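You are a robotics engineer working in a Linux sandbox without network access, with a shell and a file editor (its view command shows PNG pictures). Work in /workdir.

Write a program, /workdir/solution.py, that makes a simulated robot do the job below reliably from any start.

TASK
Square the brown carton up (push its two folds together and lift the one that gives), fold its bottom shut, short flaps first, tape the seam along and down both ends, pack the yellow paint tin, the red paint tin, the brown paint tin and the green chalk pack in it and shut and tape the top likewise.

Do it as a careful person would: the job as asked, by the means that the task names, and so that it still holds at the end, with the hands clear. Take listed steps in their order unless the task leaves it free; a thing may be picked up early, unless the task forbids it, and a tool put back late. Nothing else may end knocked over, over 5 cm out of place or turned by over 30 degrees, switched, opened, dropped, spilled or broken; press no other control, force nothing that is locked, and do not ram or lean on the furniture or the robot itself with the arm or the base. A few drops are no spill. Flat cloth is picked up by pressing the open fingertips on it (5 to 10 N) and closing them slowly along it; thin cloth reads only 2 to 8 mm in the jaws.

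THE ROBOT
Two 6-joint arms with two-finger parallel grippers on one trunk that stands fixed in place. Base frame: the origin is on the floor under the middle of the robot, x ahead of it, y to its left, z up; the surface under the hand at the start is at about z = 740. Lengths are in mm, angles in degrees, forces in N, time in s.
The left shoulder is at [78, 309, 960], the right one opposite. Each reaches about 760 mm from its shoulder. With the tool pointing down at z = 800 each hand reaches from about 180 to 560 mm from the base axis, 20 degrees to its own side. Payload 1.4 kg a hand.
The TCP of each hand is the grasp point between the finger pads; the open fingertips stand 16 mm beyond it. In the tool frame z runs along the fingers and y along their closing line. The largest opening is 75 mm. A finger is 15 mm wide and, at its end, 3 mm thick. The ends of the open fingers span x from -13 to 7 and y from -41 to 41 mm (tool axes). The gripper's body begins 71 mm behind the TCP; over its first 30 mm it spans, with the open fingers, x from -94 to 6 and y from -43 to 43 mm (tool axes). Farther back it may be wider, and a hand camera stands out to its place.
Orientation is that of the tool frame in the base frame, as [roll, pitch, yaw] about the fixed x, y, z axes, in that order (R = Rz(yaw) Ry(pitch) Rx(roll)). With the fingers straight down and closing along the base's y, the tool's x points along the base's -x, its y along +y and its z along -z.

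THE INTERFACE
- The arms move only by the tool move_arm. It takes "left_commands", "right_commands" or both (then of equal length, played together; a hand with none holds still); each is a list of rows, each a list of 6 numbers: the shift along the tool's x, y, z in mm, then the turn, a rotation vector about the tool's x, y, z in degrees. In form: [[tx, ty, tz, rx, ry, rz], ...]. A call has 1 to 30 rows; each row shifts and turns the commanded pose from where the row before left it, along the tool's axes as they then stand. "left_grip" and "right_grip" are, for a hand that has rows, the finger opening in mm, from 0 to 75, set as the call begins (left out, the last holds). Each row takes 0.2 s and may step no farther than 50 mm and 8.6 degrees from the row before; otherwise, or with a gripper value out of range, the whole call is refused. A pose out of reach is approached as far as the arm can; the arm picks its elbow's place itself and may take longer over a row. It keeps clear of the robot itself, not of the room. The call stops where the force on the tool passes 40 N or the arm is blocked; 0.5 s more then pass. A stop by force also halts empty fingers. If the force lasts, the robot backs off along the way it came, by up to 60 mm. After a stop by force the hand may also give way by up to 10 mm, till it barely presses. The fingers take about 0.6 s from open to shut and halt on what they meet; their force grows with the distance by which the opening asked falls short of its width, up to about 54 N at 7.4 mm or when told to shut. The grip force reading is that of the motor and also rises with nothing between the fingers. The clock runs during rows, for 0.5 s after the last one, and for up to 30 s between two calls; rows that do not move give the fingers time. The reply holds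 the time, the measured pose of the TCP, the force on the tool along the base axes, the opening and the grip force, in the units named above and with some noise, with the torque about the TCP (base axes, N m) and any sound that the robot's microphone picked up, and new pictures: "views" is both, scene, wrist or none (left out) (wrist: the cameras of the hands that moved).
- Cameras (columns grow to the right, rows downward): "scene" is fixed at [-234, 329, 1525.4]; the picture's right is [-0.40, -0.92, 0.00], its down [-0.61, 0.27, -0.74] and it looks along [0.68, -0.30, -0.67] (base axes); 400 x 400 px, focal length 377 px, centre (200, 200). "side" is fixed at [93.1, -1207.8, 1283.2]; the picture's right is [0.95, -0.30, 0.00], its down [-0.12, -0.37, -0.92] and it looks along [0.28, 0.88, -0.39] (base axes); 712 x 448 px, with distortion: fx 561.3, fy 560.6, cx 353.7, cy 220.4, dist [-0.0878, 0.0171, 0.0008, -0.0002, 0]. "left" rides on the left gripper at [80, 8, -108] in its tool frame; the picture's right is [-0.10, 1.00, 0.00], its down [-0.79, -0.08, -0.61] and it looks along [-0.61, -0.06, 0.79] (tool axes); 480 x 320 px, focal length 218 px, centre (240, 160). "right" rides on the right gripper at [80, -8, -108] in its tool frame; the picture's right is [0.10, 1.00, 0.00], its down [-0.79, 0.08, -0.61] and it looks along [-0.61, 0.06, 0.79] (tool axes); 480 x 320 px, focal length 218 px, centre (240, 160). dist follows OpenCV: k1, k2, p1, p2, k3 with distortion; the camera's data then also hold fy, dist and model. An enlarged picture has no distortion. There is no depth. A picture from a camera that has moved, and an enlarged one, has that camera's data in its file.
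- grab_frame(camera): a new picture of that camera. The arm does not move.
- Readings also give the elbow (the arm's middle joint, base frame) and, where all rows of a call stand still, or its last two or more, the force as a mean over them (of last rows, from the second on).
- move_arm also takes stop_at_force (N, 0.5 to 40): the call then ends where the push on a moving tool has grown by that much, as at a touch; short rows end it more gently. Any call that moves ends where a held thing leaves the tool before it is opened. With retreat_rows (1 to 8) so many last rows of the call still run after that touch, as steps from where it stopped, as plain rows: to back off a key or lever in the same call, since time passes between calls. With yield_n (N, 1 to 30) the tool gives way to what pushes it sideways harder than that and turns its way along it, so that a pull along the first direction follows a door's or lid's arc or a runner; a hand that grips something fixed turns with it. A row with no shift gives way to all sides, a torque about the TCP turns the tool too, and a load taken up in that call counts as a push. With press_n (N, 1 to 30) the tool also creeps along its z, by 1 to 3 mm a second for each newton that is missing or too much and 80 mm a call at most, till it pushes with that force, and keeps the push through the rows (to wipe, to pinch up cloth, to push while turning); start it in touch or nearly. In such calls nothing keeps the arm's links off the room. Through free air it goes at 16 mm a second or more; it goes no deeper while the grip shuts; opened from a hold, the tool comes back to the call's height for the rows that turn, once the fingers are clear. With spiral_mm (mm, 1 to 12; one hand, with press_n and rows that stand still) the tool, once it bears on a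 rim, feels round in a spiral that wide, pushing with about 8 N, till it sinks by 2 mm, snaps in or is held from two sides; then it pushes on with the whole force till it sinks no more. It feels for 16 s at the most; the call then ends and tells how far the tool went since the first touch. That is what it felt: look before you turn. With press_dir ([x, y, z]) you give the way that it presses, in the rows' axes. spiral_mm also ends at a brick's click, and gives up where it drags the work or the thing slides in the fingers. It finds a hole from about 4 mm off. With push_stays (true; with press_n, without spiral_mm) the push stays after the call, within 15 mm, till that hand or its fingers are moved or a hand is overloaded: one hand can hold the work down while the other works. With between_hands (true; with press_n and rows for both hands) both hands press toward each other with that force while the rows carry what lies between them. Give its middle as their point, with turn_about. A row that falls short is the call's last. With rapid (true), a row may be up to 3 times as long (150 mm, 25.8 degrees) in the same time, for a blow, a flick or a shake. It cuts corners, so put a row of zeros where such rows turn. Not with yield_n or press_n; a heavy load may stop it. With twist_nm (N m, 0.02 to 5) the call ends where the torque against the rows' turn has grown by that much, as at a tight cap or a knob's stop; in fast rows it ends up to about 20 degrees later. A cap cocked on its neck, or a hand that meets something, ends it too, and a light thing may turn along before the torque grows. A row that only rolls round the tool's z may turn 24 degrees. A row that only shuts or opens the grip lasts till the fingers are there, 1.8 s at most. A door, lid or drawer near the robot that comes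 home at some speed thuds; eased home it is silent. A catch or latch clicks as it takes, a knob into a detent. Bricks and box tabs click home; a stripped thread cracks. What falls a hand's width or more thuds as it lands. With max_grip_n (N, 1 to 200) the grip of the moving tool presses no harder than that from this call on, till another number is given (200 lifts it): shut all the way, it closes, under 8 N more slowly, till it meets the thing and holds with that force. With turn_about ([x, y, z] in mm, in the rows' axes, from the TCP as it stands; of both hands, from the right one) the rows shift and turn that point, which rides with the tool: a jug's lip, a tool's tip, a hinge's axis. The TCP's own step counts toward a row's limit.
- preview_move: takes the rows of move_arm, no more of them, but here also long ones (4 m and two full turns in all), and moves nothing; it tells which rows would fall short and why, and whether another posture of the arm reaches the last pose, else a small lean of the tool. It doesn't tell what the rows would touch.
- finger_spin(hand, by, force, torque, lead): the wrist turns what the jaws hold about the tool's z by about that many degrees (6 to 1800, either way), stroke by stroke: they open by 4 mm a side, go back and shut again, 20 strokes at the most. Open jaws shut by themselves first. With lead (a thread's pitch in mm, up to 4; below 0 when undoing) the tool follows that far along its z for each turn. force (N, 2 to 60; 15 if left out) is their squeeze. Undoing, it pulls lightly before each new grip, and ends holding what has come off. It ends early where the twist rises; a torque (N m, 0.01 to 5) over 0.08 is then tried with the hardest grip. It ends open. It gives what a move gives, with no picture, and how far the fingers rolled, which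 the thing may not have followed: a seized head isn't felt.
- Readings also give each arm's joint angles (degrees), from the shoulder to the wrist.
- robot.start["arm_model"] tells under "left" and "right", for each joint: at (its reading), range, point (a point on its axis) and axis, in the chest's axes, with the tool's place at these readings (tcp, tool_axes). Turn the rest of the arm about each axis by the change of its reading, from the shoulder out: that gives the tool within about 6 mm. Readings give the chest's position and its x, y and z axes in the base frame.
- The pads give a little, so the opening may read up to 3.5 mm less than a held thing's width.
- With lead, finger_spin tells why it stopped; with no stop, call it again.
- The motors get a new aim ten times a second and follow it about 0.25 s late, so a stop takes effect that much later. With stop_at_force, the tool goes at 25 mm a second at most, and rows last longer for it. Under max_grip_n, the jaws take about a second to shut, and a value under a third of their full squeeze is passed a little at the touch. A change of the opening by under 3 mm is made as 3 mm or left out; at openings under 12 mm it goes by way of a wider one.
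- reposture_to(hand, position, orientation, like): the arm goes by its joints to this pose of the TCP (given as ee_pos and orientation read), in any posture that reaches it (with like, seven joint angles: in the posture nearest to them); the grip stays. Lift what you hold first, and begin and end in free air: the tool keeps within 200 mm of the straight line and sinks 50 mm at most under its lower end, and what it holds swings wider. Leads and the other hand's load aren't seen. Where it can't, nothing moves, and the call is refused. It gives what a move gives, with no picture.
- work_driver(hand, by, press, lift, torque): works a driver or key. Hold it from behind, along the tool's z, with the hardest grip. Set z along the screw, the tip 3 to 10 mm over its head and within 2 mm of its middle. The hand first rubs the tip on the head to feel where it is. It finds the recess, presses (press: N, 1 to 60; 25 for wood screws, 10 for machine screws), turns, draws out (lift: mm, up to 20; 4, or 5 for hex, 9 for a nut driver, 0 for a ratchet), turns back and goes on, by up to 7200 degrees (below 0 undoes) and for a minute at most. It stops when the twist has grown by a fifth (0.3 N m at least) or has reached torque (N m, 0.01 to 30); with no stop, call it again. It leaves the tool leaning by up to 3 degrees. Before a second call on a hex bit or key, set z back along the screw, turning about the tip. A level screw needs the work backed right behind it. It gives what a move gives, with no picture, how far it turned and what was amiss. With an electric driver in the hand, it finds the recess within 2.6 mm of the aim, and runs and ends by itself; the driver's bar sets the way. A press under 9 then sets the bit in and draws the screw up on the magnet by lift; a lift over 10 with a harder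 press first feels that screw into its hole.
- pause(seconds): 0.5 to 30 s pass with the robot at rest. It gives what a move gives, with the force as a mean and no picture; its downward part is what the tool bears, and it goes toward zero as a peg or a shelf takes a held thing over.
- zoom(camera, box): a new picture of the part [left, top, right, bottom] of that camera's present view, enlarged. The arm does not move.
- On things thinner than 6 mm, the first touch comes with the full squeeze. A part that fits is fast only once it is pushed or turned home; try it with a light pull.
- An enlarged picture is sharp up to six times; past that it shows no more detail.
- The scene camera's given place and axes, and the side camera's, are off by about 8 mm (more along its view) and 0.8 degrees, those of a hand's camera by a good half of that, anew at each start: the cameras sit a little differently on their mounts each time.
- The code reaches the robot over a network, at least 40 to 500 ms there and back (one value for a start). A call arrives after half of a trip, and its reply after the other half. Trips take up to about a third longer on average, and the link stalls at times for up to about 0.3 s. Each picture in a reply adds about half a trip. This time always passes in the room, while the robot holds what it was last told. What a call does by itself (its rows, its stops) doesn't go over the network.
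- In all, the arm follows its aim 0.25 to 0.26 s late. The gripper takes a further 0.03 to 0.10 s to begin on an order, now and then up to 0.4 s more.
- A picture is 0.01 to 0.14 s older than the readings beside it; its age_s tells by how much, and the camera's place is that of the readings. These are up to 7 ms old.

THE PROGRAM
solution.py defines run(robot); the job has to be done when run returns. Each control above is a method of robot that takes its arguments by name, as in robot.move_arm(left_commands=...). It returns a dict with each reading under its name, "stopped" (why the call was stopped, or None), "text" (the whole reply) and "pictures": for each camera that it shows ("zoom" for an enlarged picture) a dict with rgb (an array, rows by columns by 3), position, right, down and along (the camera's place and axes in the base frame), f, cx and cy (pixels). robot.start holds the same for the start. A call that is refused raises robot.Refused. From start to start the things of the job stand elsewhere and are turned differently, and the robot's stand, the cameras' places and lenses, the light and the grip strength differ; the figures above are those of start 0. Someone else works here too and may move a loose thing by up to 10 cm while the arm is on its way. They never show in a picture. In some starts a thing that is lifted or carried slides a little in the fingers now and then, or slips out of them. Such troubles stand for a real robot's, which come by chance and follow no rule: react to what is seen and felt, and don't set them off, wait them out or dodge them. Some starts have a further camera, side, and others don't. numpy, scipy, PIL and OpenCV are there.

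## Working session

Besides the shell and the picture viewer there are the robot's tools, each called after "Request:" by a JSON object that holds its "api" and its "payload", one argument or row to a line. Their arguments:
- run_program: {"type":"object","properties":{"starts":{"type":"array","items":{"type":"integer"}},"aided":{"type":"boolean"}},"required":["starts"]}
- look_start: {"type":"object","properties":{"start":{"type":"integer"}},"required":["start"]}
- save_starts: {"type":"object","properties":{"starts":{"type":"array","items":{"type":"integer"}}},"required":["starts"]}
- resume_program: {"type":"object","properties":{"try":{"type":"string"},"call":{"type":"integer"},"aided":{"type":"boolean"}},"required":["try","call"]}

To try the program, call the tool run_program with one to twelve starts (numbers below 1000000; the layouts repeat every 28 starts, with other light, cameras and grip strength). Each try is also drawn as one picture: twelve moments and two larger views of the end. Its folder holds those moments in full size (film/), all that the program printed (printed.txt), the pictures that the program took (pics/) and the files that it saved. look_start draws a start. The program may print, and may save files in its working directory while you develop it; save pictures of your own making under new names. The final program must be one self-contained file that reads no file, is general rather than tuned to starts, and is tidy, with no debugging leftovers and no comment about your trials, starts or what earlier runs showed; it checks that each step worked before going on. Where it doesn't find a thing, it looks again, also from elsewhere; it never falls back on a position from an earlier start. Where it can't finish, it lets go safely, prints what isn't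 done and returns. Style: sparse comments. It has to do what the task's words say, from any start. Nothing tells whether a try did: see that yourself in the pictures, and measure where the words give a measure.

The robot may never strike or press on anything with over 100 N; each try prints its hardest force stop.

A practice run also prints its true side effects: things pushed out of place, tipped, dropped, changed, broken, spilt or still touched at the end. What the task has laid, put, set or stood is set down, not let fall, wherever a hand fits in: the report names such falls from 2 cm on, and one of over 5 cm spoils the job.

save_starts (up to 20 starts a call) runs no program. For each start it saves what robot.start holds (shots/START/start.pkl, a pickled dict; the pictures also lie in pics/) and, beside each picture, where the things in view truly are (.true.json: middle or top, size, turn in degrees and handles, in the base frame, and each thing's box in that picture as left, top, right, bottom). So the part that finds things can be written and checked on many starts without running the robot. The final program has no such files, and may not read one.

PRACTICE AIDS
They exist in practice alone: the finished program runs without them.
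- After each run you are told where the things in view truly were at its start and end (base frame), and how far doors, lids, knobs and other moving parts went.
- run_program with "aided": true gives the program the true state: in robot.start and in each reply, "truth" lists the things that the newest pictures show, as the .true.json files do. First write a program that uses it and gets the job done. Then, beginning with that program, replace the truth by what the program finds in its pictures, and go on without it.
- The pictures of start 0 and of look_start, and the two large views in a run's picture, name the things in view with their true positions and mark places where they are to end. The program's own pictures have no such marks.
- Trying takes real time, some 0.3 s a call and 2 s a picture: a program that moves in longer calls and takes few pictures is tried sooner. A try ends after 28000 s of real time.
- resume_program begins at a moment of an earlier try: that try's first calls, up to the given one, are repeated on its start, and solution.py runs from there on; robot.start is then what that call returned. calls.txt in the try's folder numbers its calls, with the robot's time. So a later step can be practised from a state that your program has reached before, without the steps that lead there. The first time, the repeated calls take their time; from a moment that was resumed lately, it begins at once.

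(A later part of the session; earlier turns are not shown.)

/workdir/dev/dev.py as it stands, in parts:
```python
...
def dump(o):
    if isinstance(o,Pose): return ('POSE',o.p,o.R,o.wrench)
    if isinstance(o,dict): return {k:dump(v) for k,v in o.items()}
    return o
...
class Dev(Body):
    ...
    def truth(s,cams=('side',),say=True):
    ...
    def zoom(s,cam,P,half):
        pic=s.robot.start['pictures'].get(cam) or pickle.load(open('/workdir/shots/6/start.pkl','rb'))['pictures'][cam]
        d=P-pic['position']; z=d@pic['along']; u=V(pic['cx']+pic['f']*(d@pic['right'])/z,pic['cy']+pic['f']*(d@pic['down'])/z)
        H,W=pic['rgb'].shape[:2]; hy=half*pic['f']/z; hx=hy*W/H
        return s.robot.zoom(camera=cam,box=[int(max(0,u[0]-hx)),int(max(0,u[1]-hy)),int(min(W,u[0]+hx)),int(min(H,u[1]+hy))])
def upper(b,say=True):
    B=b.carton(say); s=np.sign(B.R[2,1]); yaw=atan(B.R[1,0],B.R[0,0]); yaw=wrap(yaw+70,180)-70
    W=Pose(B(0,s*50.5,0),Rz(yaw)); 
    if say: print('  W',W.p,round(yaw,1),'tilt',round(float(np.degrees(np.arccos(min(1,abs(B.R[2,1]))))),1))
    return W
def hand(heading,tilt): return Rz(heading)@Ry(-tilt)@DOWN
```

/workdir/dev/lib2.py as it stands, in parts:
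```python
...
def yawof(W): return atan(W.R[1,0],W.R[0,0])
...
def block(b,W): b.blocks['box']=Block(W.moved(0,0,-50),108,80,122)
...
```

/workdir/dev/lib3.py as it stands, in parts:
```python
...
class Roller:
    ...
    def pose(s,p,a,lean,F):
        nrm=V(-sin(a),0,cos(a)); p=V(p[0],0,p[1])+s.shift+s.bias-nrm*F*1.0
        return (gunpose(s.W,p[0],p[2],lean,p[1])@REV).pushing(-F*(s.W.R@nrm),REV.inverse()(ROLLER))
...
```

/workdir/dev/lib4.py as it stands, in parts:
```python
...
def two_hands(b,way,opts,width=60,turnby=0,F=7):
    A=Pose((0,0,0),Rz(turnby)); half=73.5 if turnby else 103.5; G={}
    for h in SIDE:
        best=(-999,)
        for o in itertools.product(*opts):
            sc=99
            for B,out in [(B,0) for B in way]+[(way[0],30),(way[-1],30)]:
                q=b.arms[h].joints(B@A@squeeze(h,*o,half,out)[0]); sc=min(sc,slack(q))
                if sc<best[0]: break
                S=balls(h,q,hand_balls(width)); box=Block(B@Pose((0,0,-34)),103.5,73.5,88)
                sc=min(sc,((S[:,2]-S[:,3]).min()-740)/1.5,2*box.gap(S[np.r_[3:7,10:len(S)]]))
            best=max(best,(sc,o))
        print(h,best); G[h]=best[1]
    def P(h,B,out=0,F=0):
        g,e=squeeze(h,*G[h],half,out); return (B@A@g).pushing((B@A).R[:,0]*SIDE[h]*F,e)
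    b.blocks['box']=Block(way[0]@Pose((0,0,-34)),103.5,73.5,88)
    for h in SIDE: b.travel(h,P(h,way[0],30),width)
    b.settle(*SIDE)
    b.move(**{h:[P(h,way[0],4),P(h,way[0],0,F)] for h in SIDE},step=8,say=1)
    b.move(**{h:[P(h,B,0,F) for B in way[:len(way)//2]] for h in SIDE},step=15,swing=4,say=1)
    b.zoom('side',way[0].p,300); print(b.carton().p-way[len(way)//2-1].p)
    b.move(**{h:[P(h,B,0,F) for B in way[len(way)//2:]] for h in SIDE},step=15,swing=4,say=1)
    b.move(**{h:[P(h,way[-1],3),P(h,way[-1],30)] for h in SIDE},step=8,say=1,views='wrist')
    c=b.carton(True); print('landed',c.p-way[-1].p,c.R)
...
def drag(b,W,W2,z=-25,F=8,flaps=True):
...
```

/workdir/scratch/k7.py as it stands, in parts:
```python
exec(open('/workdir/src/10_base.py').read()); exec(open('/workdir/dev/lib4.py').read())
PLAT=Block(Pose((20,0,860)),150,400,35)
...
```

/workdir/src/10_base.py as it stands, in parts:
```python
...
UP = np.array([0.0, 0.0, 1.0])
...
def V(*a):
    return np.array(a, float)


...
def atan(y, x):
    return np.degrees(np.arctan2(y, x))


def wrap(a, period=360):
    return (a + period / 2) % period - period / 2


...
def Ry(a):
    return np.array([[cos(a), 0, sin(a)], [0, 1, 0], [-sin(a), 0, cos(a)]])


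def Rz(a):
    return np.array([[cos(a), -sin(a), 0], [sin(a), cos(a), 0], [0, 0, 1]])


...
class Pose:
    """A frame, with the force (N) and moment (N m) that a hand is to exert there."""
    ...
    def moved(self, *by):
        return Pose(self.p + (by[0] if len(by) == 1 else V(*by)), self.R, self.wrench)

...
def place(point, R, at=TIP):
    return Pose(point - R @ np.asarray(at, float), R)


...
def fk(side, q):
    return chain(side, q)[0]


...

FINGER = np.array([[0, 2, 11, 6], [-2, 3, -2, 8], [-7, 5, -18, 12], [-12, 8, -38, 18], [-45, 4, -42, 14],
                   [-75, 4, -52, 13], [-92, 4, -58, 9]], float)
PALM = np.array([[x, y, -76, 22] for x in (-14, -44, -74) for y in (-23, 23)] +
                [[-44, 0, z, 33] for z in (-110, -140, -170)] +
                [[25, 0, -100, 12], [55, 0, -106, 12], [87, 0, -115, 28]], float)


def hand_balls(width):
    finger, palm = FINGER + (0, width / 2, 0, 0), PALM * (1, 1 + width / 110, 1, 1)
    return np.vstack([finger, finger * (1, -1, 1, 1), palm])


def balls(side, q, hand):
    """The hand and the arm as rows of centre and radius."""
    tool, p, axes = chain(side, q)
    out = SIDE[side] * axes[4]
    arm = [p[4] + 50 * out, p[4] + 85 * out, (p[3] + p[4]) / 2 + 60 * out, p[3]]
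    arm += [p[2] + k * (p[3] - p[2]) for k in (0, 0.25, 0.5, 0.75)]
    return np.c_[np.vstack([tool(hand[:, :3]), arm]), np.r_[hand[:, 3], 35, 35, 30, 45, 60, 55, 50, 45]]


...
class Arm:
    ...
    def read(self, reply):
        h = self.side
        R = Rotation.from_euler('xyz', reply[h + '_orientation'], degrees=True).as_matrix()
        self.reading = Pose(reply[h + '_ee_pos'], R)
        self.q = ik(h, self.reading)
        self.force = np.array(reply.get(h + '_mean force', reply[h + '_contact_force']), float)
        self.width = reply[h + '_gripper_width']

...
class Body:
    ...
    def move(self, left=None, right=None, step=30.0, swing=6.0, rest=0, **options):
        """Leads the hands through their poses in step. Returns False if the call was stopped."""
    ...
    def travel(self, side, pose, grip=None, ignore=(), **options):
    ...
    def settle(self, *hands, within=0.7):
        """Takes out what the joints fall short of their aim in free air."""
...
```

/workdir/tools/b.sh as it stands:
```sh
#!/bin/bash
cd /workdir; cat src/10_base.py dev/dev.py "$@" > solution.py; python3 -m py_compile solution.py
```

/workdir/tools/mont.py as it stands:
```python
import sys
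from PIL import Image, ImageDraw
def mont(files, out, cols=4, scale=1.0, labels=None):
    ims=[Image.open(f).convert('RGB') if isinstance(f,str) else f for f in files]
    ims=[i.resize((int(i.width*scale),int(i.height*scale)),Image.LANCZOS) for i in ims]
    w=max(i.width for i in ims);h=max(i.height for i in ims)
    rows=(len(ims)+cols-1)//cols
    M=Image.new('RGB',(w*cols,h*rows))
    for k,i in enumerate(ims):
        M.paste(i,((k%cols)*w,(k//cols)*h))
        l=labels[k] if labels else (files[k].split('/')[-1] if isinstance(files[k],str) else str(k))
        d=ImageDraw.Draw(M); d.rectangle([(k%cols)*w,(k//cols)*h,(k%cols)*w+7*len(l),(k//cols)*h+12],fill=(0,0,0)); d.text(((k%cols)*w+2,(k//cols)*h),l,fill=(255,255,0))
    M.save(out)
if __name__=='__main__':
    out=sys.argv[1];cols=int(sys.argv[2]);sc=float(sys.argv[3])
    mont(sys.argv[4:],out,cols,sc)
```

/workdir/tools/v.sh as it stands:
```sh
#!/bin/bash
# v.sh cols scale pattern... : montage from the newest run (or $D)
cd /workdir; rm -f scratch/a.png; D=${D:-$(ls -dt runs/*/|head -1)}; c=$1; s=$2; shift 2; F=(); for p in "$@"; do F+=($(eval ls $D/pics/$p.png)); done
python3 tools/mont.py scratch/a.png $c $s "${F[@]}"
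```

View /workdir/scratch/a.png

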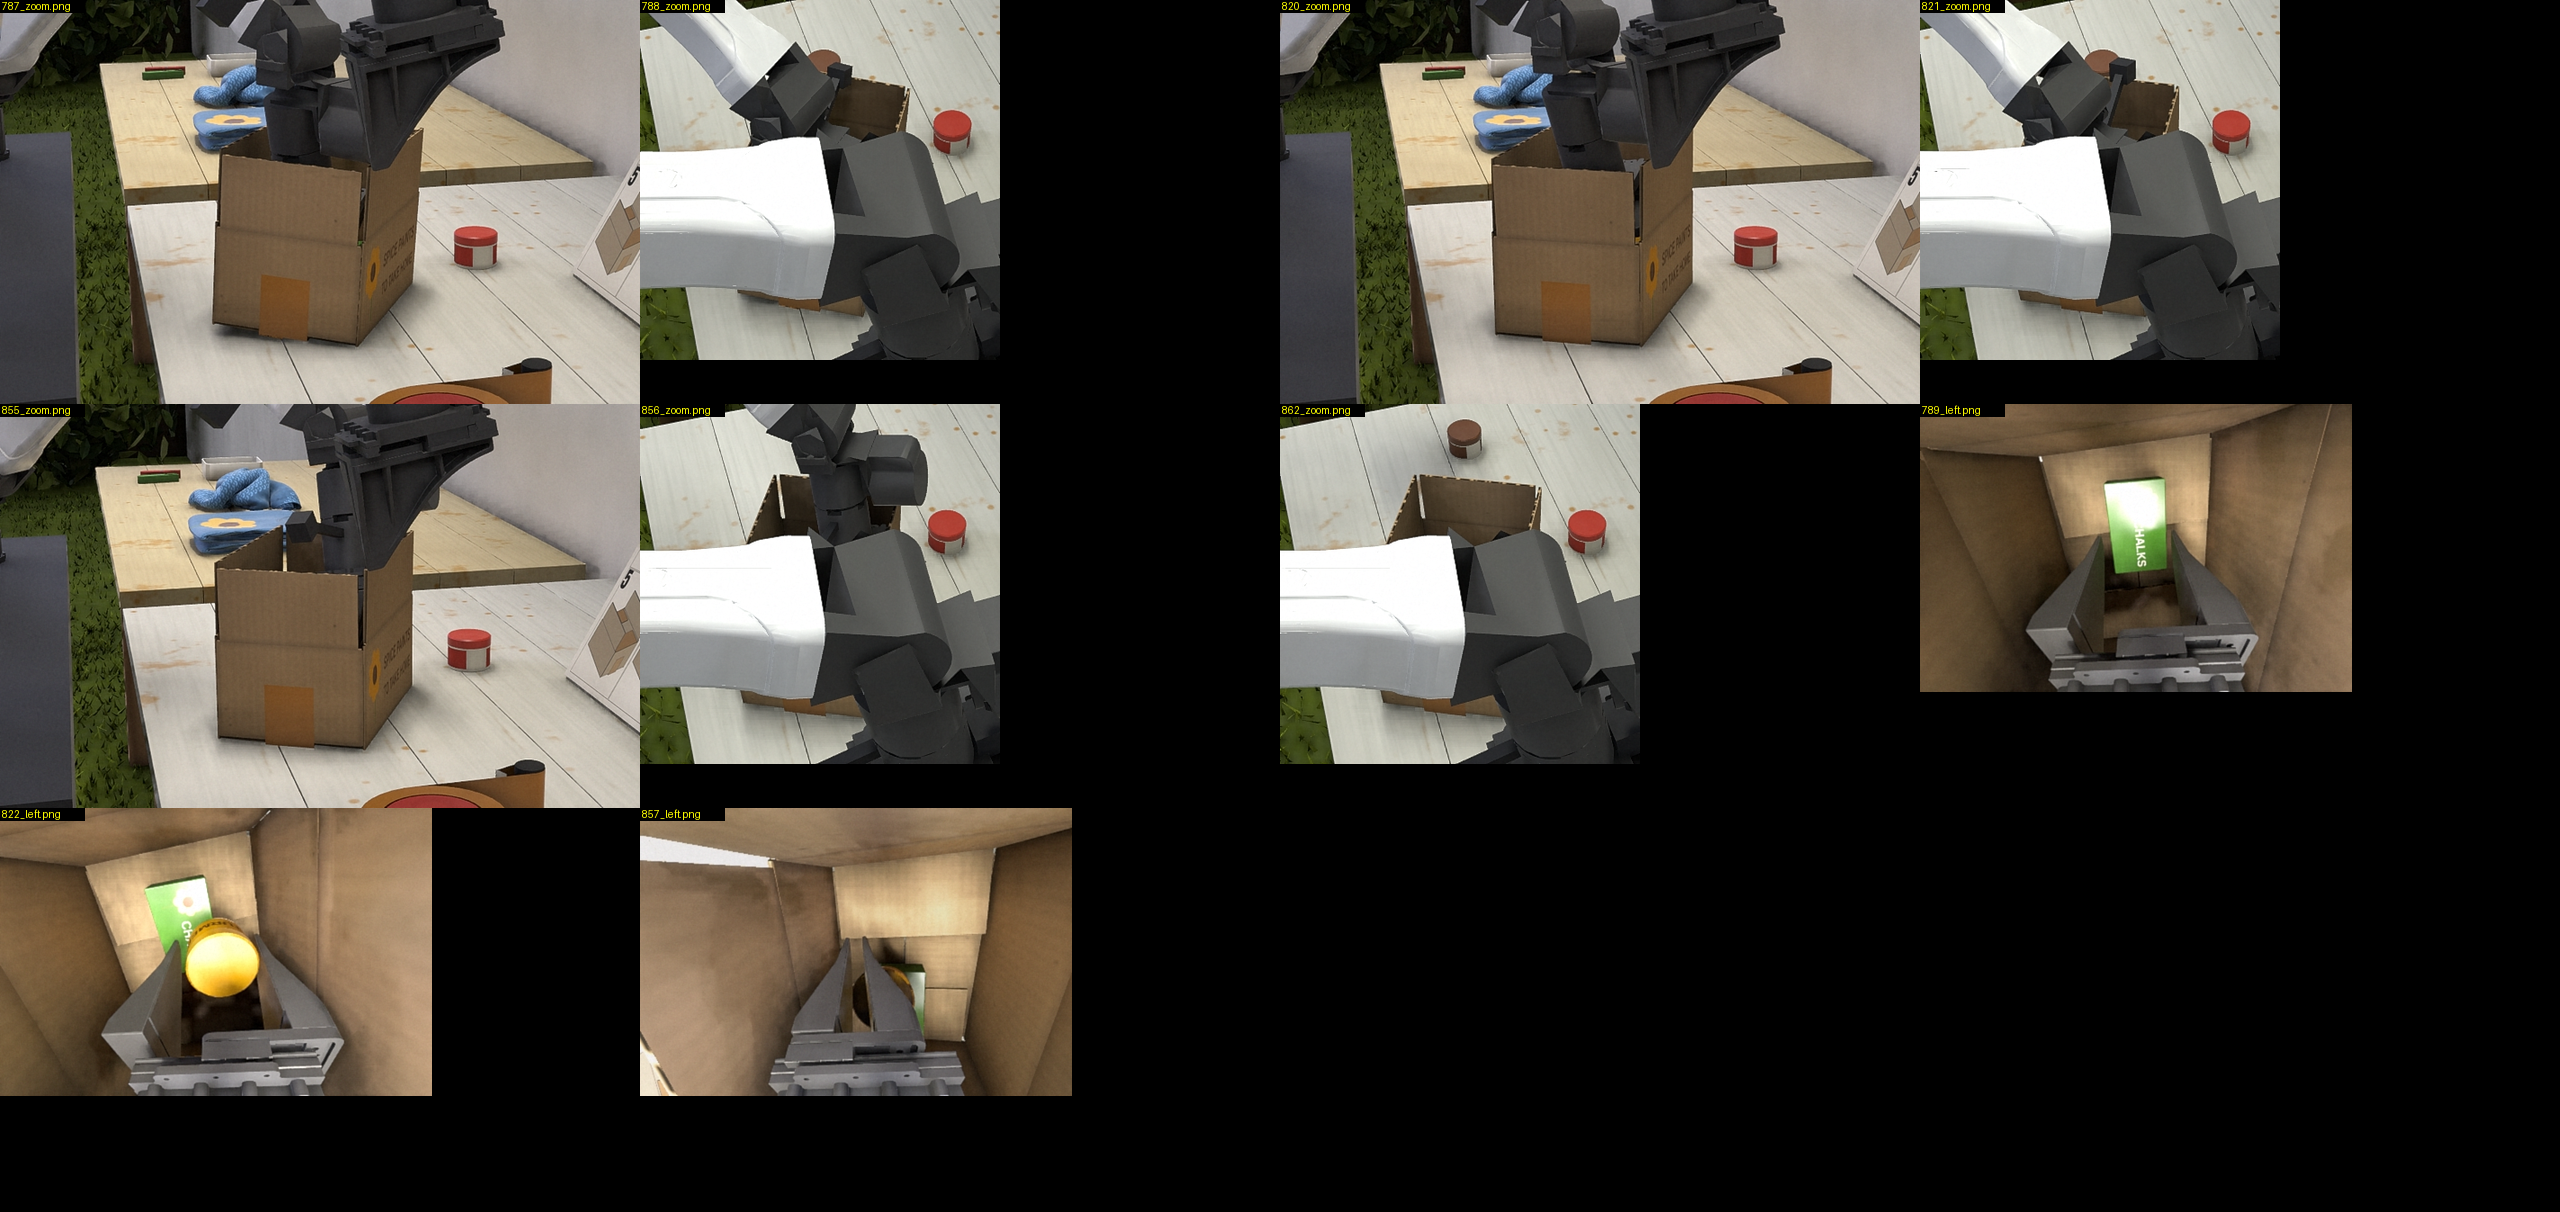

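```bash
cd /workdir; cat > tools/over.py <<'E'
import sys,pickle,json,numpy as np
from PIL import Image,ImageDraw
exec(open('/workdir/src/10_base.py').read())
def proj(p,P):
    d=P-p['position']; z=d@p['along']; return np.stack([p['cx']+p['f']*(d@p['right'])/z,p['cy']+p['f']*(d@p['down'])/z],-1),z
def load(f):
    d=json.load(open(f+'.json')); d={k:(np.array(v) if isinstance(v,list) else v) for k,v in d.items()}; d['im']=Image.open(f+'.png').convert('RGB'); return d
E
cat > dev/h5.py <<'E'
def run(robot):
    b=Dev(robot,('073_start6',662))
    b.travel('left',Pose((300,420,1000),hand(30,20)),58)
    out=[]
    for R in (hand(0,0),hand(90,0)):
        b.travel('right',Pose((400,-330,900),R),58); b.settle('right')
        b.zoom('side',V(420,-330,1000),150); out.append(b.right.q+b.right.offset)
    pickle.dump(out,open('q.pkl','wb'))
E
tools/b.sh dev/lib2.py dev/lib3.py dev/lib4.py dev/h5.py
```

```text
(no output)
```

Request:
{"api": "resume_program", "payload": {
  "try": "073_start6",
  "call": 662,
  "aided": true
}}

```text
start 6: the program ran to its end; ended at 621 s after 11 calls; force stops 0; side effects: none; picture: runs/076_start6/film.png
truly, at the start (base frame, mm): brown carton middle [420.0, -60.0, 742.0], turned -90.0 degrees; yellow paint tin middle [457.0, 199.0, 759.0], turned 2.0 degrees; brown carton inside top [375.0, -60.0, 813.0], turned -90.0 degrees; red paint tin middle [604.0, 130.0, 759.0], turned -175.0 degrees; brown paint tin middle [474.0, 302.0, 759.0], turned -159.0 degrees; green chalk pack middle [342.0, 296.0, 753.0], turned -70.0 degrees; brown carton left bottom flap middle [338.0, -30.0, 748.0], turned to 0.0 degrees (shut 90.0, open 0.0); brown carton front bottom flap middle [334.0, -60.0, 742.0], turned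 to 0.0 degrees (shut 90.0, open 0.0); brown carton left wall middle [420.0, -30.0, 748.0], turned to 2.0 degrees (shut 90.0, open 0.0); brown carton back bottom flap middle [334.0, -200.0, 751.0], turned to 0.0 degrees (shut 90.0, open 0.0); brown carton right bottom flap middle [338.0, -230.0, 744.0], turned to -0.0 degrees (shut 90.0, open 0.0); brown carton back wall middle [420.0, -200.0, 751.0], turned to 178.0 degrees (shut 90.0, open 0.0); brown carton left top flap middle [502.0, -30.0, 748.0], turned to 0.0 degrees (shut 90.0, open 0.0); brown carton front top flap middle [506.0, -60.0, 742.0], turned to 0.0 degrees (shut 90.0, open 0.0); brown carton right wall middle [420.0, -230.0, 744.0], turned to 2.0 degrees (shut 90.0, open 0.0); brown carton back top flap middle [506.0, -200.0, 751.0], turned to 0.0 degrees (shut 90.0, open 0.0)
truly, at the end (base frame, mm): brown carton middle [466.0, -2.0, 792.0], turned -92.0 degrees; yellow paint tin middle [457.0, 199.0, 759.0], turned 2.0 degrees; red paint tin middle [604.0, 130.0, 759.0], turned -175.0 degrees; brown paint tin middle [474.0, 302.0, 759.0], turned -159.0 degrees; green chalk pack middle [342.0, 296.0, 753.0], turned -70.0 degrees; red tape gun middle [406.0, -410.0, 769.0], turned 64.0 degrees; brown carton right top flap middle [390.0, -103.0, 875.0], turned to -0.0 degrees (shut 90.0, open 0.0); brown carton right wall middle [389.0, -103.0, 792.0], turned to 88.1 degrees (shut 90.0, open 0.0); brown carton front top flap middle [466.0, -2.0, 879.0], turned to 0.0 degrees (shut 90.0, open 0.0); brown carton back top flap middle [323.0, 0.0, 879.0], turned to 1.0 degrees (shut 90.0, open 0.0); brown carton back wall middle [322.0, 0.0, 793.0], turned to 91.9 degrees (shut 90.0, open 0.0);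 brown carton left top flap middle [398.0, 101.0, 875.0], turned to -0.0 degrees (shut 90.0, open 0.0); brown carton back bottom flap middle [358.0, -2.0, 742.0], turned to 89.9 degrees (shut 90.0, open 0.0); brown carton left wall middle [398.0, 101.0, 792.0], turned to 88.1 degrees (shut 90.0, open 0.0); carton leaflet middle [789.0, -150.0, 873.0], turned -90.0 degrees
truly, parts that move: brown carton left bottom flap turns from 90 (shut) to 0 (open) degrees: 0 at the start, 0 to 89.8 on the way, 89.8 at the end; brown carton front bottom flap turns from 90 (shut) to 0 (open) degrees: 0 at the start, 0 to 90.1 on the way, 90.1 at the end; brown carton left wall turns from 90 (shut) to 0 (open) degrees: 2 at the start, 2 to 88.1 on the way, 88.1 at the end; brown carton back bottom flap turns from 90 (shut) to 0 (open) degrees: 0 at the start, 0 to 89.9 on the way, 89.9 at the end; brown carton right bottom flap turns from 90 (shut) to 0 (open) degrees: -0 at the start, -0 to -0 on the way, -0 at the end; brown carton back wall turns from 90 (shut) to 0 (open) degrees: 178 at the start, 91.9 to 178 on the way, 91.9 at the end; brown carton left top flap turns from 90 (shut) to 0 (open) degrees: 0 at the start, 0 to 0 on the way, -0 at the end; brown carton front top flap turns from 90 (shut) to 0 (open) degrees: 0 at the start, 0 to 0 on the way, 0 at the end
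```

```bash
cd /workdir; python3 - <<'E'
import glob
exec(open('tools/over.py').read())
D=sorted(glob.glob('runs/076*'))[0]; Q=pickle.load(open(D+'/q.pkl','rb')); F=sorted(glob.glob(D+'/pics/*zoom.png'))[-2:]
ims=[]
for f,q in zip(F,Q):
    p=load(f[:-4]); im=p['im'].point(lambda v:255*(v/255)**0.5).resize((p['im'].width*3//2,p['im'].height*3//2),Image.BICUBIC); d=ImageDraw.Draw(im)
    S=balls('right',q,hand_balls(58)); u,z=proj(p,S[:,:3]+V(12.3,-2.8,-2.3)); u*=1.5
    for (x,y),r in zip(u,1.5*S[:,3]*p['f']/z): d.ellipse([x-r,y-r,x+r,y+r],outline=(255,0,0))
    T=fk('right',q)
    for k in range(0,260,20):
        (x,y),_=proj(p,T(-44,0,-k)+V(12.3,-2.8,-2.3)); d.line([(0,y*1.5),(im.width,y*1.5)],fill=(0,0,255)); d.text((2,y*1.5),str(k),fill=(0,0,255))
    ims.append(im)
o=Image.new('RGB',(sum(i.width for i in ims),ims[0].height)); o.paste(ims[0],(0,0)); o.paste(ims[1],(ims[0].width,0)); o.save('scratch/a.png')
E
```

```text
(no output)
```

View /workdir/scratch/a.png

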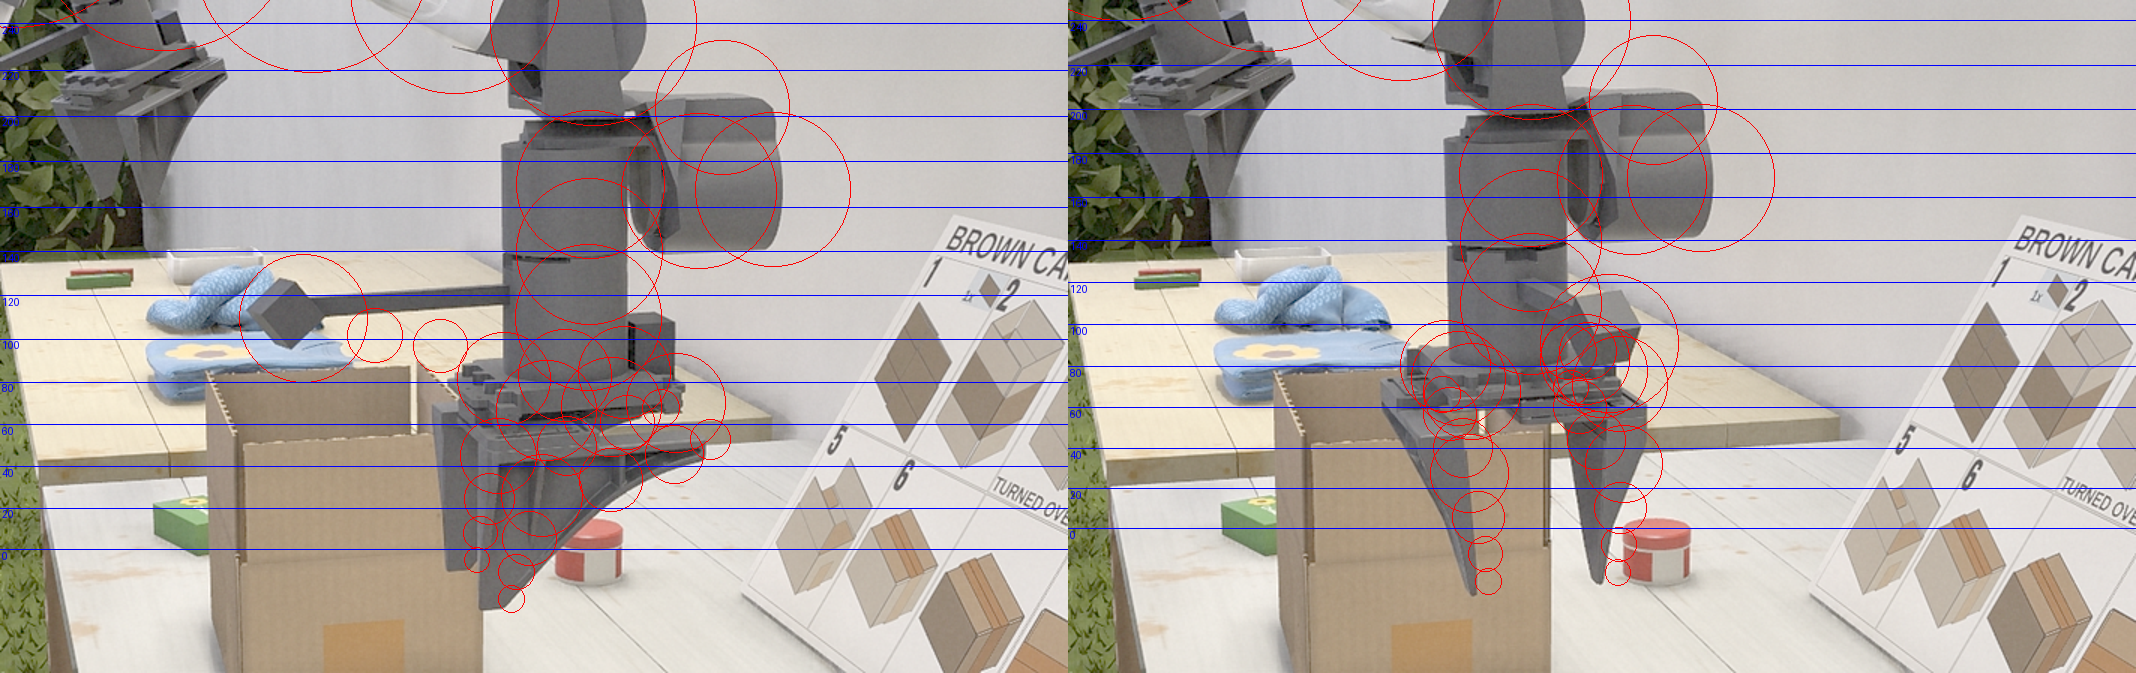

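```bash
cd /workdir; python3 - <<'E'
s=open('/workdir/src/10_base.py').read()
s=s.replace("""FINGER = np.array([[0, 2, 11, 6], [-2, 3, -2, 8], [-7, 5, -18, 12], [-12, 8, -38, 18], [-45, 4, -42, 14],
                   [-75, 4, -52, 13], [-92, 4, -58, 9]], float)
PALM = np.array([[x, y, -76, 22] for x in (-14, -44, -74) for y in (-23, 23)] +
                [[-44, 0, z, 33] for z in (-110, -140, -170)] +
                [[25, 0, -100, 12], [55, 0, -106, 12], [87, 0, -115, 28]], float)


def hand_balls(width):
    finger, palm = FINGER + (0, width / 2, 0, 0), PALM * (1, 1 + width / 110, 1, 1)
    return np.vstack([finger, finger * (1, -1, 1, 1), palm])
""","""FINGER = np.array([[0, 2, 11, 6], [-2, 3, -2, 8], [-7, 5, -18, 12], [-10, 8, -36, 16], [-45, 4, -46, 14],
                   [-72, 4, -54, 12], [-90, 4, -58, 8], [-4, 17, -57, 12]], float)
PALM = np.array([[x, y, -76, 20] for x in (-14, -44, -74) for y in (-23, 23)] +
                [[-44, 0, z, 32] for z in (-110, -140, -170)] +
                [[x, 0, -120, 8] for x in (0, 20, 40, 60)] + [[87, 0, -114, 20]], float)


def hand_balls(width):
    finger = FINGER + (0, width / 2, 0, 0)
    return np.vstack([finger, finger * (1, -1, 1, 1), PALM])
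""")
s=s.replace("arm = [p[4] + 50 * out, p[4] + 85 * out, (p[3] + p[4]) / 2 + 60 * out, p[3]]","arm = [p[4] + 40 * out, p[4] + 68 * out, (p[3] + p[4]) / 2 + 55 * out, p[3]]").replace("35, 35, 30, 45, 60","32, 32, 25, 42, 60")
open('/workdir/src/10_base.py','w').write(s)
s=open('/workdir/dev/lib4.py').read().replace("np.r_[3:7,10:len(S)]","np.r_[3:8,11:len(S)]"); open('/workdir/dev/lib4.py','w').write(s)
E
cat > dev/h4.py <<'E'
def inbox(W,u,n,z,s,tau=8):
    return place(W(u,n,0)*V(1,1,0)+z*UP,Rz(yawof(W))@Ry(-np.interp(z,[880,965],[0,18]))@hand(-90*s,-tau),V(-3,0,8))
def run(robot):
    b=Dev(robot,('073_start6',662)); b.top=844.5
    W=upper(b); W=Pose((*W.p[:2],844.5),W.R); block(b,W)
    drag(b,W,Pose((400,10,844.5),Rz(-42))); b.travel('right',Pose((300,-450,980),hand(-30,10)))
    for name,u,s in (('green chalk pack',-36,-1),('yellow paint tin',36,-1),('brown paint tin',36,1),('red paint tin',-36,1)):
        b.travel('left',Pose((330,380,980),hand(0,10)),70)
        W=upper(b); W=Pose((*W.p[:2],844.5),W.R); block(b,W); t=b.th[name]; top=t['centre'][2]+t['size'][2]/2
        c=V(*t['centre'][:2],top-2); off=9*('chalk' in name)
        if c[0]>540 or c[1]>330:
            hd=atan(c[1]-300,c[0]-60); g=place(c,hand(hd,25),V(-3,0,10))
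            b.travel('left',g.moved(0,0,60),70,ignore=(name,)); b.move(left=g,step=12); b.move(left=[g]*4,left_grip=0,say=1); del b.blocks[name]
            c=V(430,280,c[2]); g2=place(c,hand(0,25),V(-3,0,10)); b.move(left=[g.moved(0,0,50),g2.moved(0,0,50),g2],step=20); b.move(left=[g2]*2,left_grip=70); b.move(left=g2.moved(0,0,60))
        hd=wrap(t['yaw']+90,180)-90 if 'chalk' in name else 0
        g=place(c,hand(hd,-8),V(-3-off,0,8))
        b.travel('left',g.moved(0,0,60),70,ignore=(name,)); b.move(left=g.moved(0,0,15)); b.settle('left'); b.move(left=g,step=8); b.move(left=[g]*4,left_grip=0,say=1)
        b.move(left=g.moved(0,0,60),step=20,rest=3); b.left.held=np.array([[-3,0,25,30.]]); b.blocks.pop(name,0)
        z=top-2+7; I=lambda n,z: inbox(W,u,s*n,z,s)
        b.travel('left',I(25,965)); b.move(left=[I(25,925),I(41,890),I(41,z+50)],step=15); b.settle('left')
        for dz in (24,16,8,0):
            b.move(left=I(41,z+dz),step=5); print(dz,b.left.pose.p-b.left.aim.p,b.left.force,end=''); b.truth()
        b.zoom('side',W.p,200)
        b.move(left=[b.left.aim]*2,left_grip=b.left.width+8,views='wrist'); b.left.held=np.zeros((0,4))
        b.move(left=[I(41,880),I(30,945)],step=20)
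    b.travel('left',Pose((330,380,980),hand(0,10)),70); upper(b); b.zoom('scene',W.p,200)
E
tools/b.sh dev/lib2.py dev/lib3.py dev/lib4.py dev/h4.py
```

```text
(no output)
```

Request:
{"api": "resume_program", "payload": {
  "try": "073_start6",
  "call": 662,
  "aided": true
}}

```text
start 6: the program ran to its end; ended at 804 s after 146 calls; force stops 0; side effects: none; picture: runs/077_start6/film.png
truly, at the start (base frame, mm): brown carton middle [420.0, -60.0, 742.0], turned -90.0 degrees; yellow paint tin middle [457.0, 199.0, 759.0], turned 2.0 degrees; brown carton inside top [375.0, -60.0, 813.0], turned -90.0 degrees; red paint tin middle [604.0, 130.0, 759.0], turned -175.0 degrees; brown paint tin middle [474.0, 302.0, 759.0], turned -159.0 degrees; green chalk pack middle [342.0, 296.0, 753.0], turned -70.0 degrees; brown carton left bottom flap middle [338.0, -30.0, 748.0], turned to 0.0 degrees (shut 90.0, open 0.0); brown carton front bottom flap middle [334.0, -60.0, 742.0], turned to 0.0 degrees (shut 90.0, open 0.0); brown carton left wall middle [420.0, -30.0, 748.0], turned to 2.0 degrees (shut 90.0, open 0.0); brown carton back bottom flap middle [334.0, -200.0, 751.0], turned to 0.0 degrees (shut 90.0, open 0.0); brown carton right bottom flap middle [338.0, -230.0, 744.0], turned to -0.0 degrees (shut 90.0, open 0.0); brown carton back wall middle [420.0, -200.0, 751.0], turned to 178.0 degrees (shut 90.0, open 0.0); brown carton left top flap middle [502.0, -30.0, 748.0], turned to 0.0 degrees (shut 90.0, open 0.0); brown carton front top flap middle [506.0, -60.0, 742.0], turned to 0.0 degrees (shut 90.0, open 0.0); brown carton right wall middle [420.0, -230.0, 744.0], turned to 2.0 degrees (shut 90.0, open 0.0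); brown carton back top flap middle [506.0, -200.0, 751.0], turned to 0.0 degrees (shut 90.0, open 0.0)
truly, at the end (base frame, mm): brown carton middle [440.0, 58.0, 793.0], turned -43.0 degrees; red paint tin middle [631.0, 192.0, 759.0], turned -173.0 degrees; brown paint tin middle [448.0, 10.0, 767.0], turned 69.0 degrees; red tape gun middle [406.0, -410.0, 769.0], turned 64.0 degrees; brown carton left top flap middle [318.0, 73.0, 875.0], turned to -0.0 degrees (shut 90.0, open 0.0); brown carton front top flap middle [440.0, 59.0, 879.0], turned to -1.3 degrees (shut 90.0, open 0.0); brown carton left wall middle [318.0, 74.0, 793.0], turned to 88.1 degrees (shut 90.0, open 0.0); brown carton left bottom flap middle [345.0, 50.0, 746.0], turned to 89.7 degrees (shut 90.0, open 0.0); brown carton back top flap middle [344.0, -51.0, 879.0], turned to -1.5 degrees (shut 90.0, open 0.0); brown carton front bottom flap middle [416.0, 33.0, 742.0], turned to 90.0 degrees (shut 90.0, open 0.0); brown carton right top flap middle [467.0, -65.0, 875.0], turned to -0.0 degrees (shut 90.0, open 0.0); brown carton back wall middle [345.0, -50.0, 792.0], turned to 91.9 degrees (shut 90.0, open 0.0)
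truly, parts that move: brown carton left bottom flap turns from 90 (shut) to 0 (open) degrees: 0 at the start, 0 to 89.8 on the way, 89.7 at the end; brown carton front bottom flap turns from 90 (shut) to 0 (open) degrees: 0 at the start, 0 to 90.1 on the way, 90 at the end; brown carton left wall turns from 90 (shut) to 0 (open) degrees: 2 at the start, 2 to 88.1 on the way, 88.1 at the end; brown carton back bottom flap turns from 90 (shut) to 0 (open) degrees: 0 at the start, 0 to 89.9 on the way, 89.7 at the end; brown carton right bottom flap turns from 90 (shut) to 0 (open) degrees: -0 at the start, -0 to 95.4 on the way, 89.7 at the end; brown carton back wall turns from 90 (shut) to 0 (open) degrees: 178 at the start, 91.9 to 178 on the way, 91.9 at the end; brown carton left top flap turns from 90 (shut) to 0 (open) degrees: 0 at the start, 0 to 0 on the way, -0 at the end; brown carton front top flap turns from 90 (shut) to 0 (open) degrees: 0 at the start, -2.2 to 0 on the way, -1.3 at the end
.3] err [-2.6 -0.3  0.7] rot [0.1 0.  0. ] F [0.2 0.6 1.7] w 44.1
24 [-1.9 -0.4  4.6] [-2.7  1.8  1.2]  T 697 brown[442, 64, 792]y-42t90 fb=90 lb=90 rb=95 th=88
16 [-2.4 -0.4  4.5] [ 0.8 -0.7  0.9]  T 699 brown[442, 64, 792]y-42t90 fb=90 lb=90 rb=95 th=88
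8 [-1.9 -0.7  6.7] [0.3 0.  3.2]  T 701 brown[442, 64, 792]y-42t90 fb=90 lb=90 rb=95 th=88
0 [-1.9 -0.9 13.5] [-2.2  2.5  6.4]  T 703 brown[442, 64, 792]y-42t90 fb=90 lb=90 rb=95 th=88
  T 709 brown[442, 64, 793]y-42t90 fb=90 lb=90 th=88
  W [395.5   8.6 843. ] -42.0 tilt 0.5
  718 l p [457.8 198.  791.1] err [ 2.7 -1.   6.8] rot [ 0.1 -1.1 -0.3] F [ 3.3 -0.5  2.5] w 48.2
24 [-2.6  1.4 -3.4] [-4.2  4.  -0.7]  T 728 brown[443, 59, 793]y-44t90 fb=90 kb=90 lb=90 rb=95 th=88
16 [-0.9 -0.2 -0.6] [ 1.2 -0.9  2.1]  T 730 brown[443, 59, 793]y-44t90 fb=90 kb=90 lb=90 rb=94 th=88
8 [-0.1  0.5  1.6] [ 4.4 -4.3  2.4]  T 732 brown[443, 59, 793]y-44t90 fb=90 kb=90 lb=90 rb=90 th=88
0 [-0.7 -0.2  8.9] [ 2.8 -0.9  4.5]  T 734 brown[443, 59, 793]y-44t90 fb=90 kb=90 lb=90 rb=90 th=88
  T 740 brown[443, 59, 793]y-44t90 fb=90 lb=90 th=88
  W [394.9   5.1 843. ] -43.6 tilt 0.5
  749 l p [471.8 302.4 786.5] err [-0.3  0.4  2.2] rot [ 0.  -0.2 -0.3] F [-0.5  0.1  1.7] w 48.8
24 [-0.3  1.2  3.8] [0.2 0.3 0.8]  T 759 brown[442, 58, 794]y-44t91 fb=90 kb=90 lb=90 rb=90 th=88
16 [-0.5  1.6  3.4] [ 1.1 -1.2  1. ]  T 761 brown[442, 58, 794]y-44t91 fb=90 kb=90 lb=90 rb=90 th=88
8 [-1.   1.8  3.6] [-1.6  0.2  1. ]  T 763 brown[442, 58, 795]y-44t91 fb=90 kb=90 lb=90 rb=90 th=88
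0 [-0.2  2.1  4.6] [0.  0.  1.9]  T 765 brown[443, 58, 794]y-44t91 fb=90 kb=90 lb=90 rb=90 th=88
  T 771 brown[443, 58, 793]y-44t90 fb=90 lb=90 th=88
  W [394.4   4.6 843. ] -44.0 tilt 0.5
  LIMIT 772 left [-0. 18. 67. 37. 56. 90.  2.]
  774 l p [592.3 131.7 782.2] err [-5.  -0.4 -1.6] rot [0.4 0.3 0.1] F [0.4 0.  1.1] w 0.0
  LIMIT 775 left [-0.8 18.  67.  36.  54.  90.   2. ]
  785 l p [423.  282.  782.9] err [-5.2  2.  -1.4] rot [-0.1  0.8  0.5] F [-3.  -0.2  1.1] w 0.0
24 [ 0.7 -2.4  7.4] [1.  0.1 2.7]  T 795 brown[443, 58, 793]y-44t90 fb=90 kb=90 kt=-3 lb=90 rb=90 th=88
16 [ 0.5 -2.2  7. ] [-0.3  0.6  3.9]  T 797 brown[442, 58, 794]y-44t90 fb=90 kb=90 kt=-3 lb=90 rb=90 th=88
8 [ 0.9 -2.9  7.6] [ 0.  -0.5  2.1]  T 799 brown[440, 58, 793]y-43t90 fb=90 kb=90 lb=90 rb=90 th=88
0 [ 0.2 -1.9  6.5] [0.2 1.3 2.2]  T 801 brown[440, 58, 793]y-43t90 fb=90 kb=90 lb=90 rb=90 th=88
  T 807 brown[440, 58, 793]y-43t90 fb=90 lb=90 th=88
  W [392.4   3.6 843. ] -43.2 tilt 0.5
```

```bash
cd /workdir; head -20 runs/077_start6/printed.txt; tools/v.sh 5 0.7 '*zoom' '*left'
```

```text
  T 664 brown[466, -2, 792]y-92t90 lb=90 th=88
  W [393.5  -1.  842.5] -92.5 tilt 0.0
left (np.float64(13.169064103835723), (45, 185))
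right (np.float64(12.114124202279022), (45, 125))
  673 l p [311.2  90.7 830.3] err [-0.6  4.  -0.8] rot [1.1 0.4 1. ] F [-0.1  5.1 -1.8] w 0.0
  673 r p [476.1 -76.8 822.9] err [-3.3 -0.5 -0.7] rot [-0.9  0.3  0.3] F [-1.7 -5.2  1.2] w 0.0
  T 678 brown[448, 67, 792]y-42t90 fb=90 lb=90 th=88
  W [400.5  14.2 843.5] -42.0 tilt 0.8
  687 l p [335.7 305.9 774.3] err [-2.6 -0.3  0.7] rot [0.1 0.  0. ] F [0.2 0.6 1.7] w 44.1
24 [-1.9 -0.4  4.6] [-2.7  1.8  1.2]  T 697 brown[442, 64, 792]y-42t90 fb=90 lb=90 rb=95 th=88
16 [-2.4 -0.4  4.5] [ 0.8 -0.7  0.9]  T 699 brown[442, 64, 792]y-42t90 fb=90 lb=90 rb=95 th=88
8 [-1.9 -0.7  6.7] [0.3 0.  3.2]  T 701 brown[442, 64, 792]y-42t90 fb=90 lb=90 rb=95 th=88
0 [-1.9 -0.9 13.5] [-2.2  2.5  6.4]  T 703 brown[442, 64, 792]y-42t90 fb=90 lb=90 rb=95 th=88
  T 709 brown[442, 64, 793]y-42t90 fb=90 lb=90 th=88
  W [395.5   8.6 843. ] -42.0 tilt 0.5
  718 l p [457.8 198.  791.1] err [ 2.7 -1.   6.8] rot [ 0.1 -1.1 -0.3] F [ 3.3 -0.5  2.5] w 48.2
24 [-2.6  1.4 -3.4] [-4.2  4.  -0.7]  T 728 brown[443, 59, 793]y-44t90 fb=90 kb=90 lb=90 rb=95 th=88
16 [-0.9 -0.2 -0.6] [ 1.2 -0.9  2.1]  T 730 brown[443, 59, 793]y-44t90 fb=90 kb=90 lb=90 rb=94 th=88
8 [-0.1  0.5  1.6] [ 4.4 -4.3  2.4]  T 732 brown[443, 59, 793]y-44t90 fb=90 kb=90 lb=90 rb=90 th=88
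0 [-0.7 -0.2  8.9] [ 2.8 -0.9  4.5]  T 734 brown[443, 59, 793]y-44t90 fb=90 kb=90 lb=90 rb=90 th=88
```

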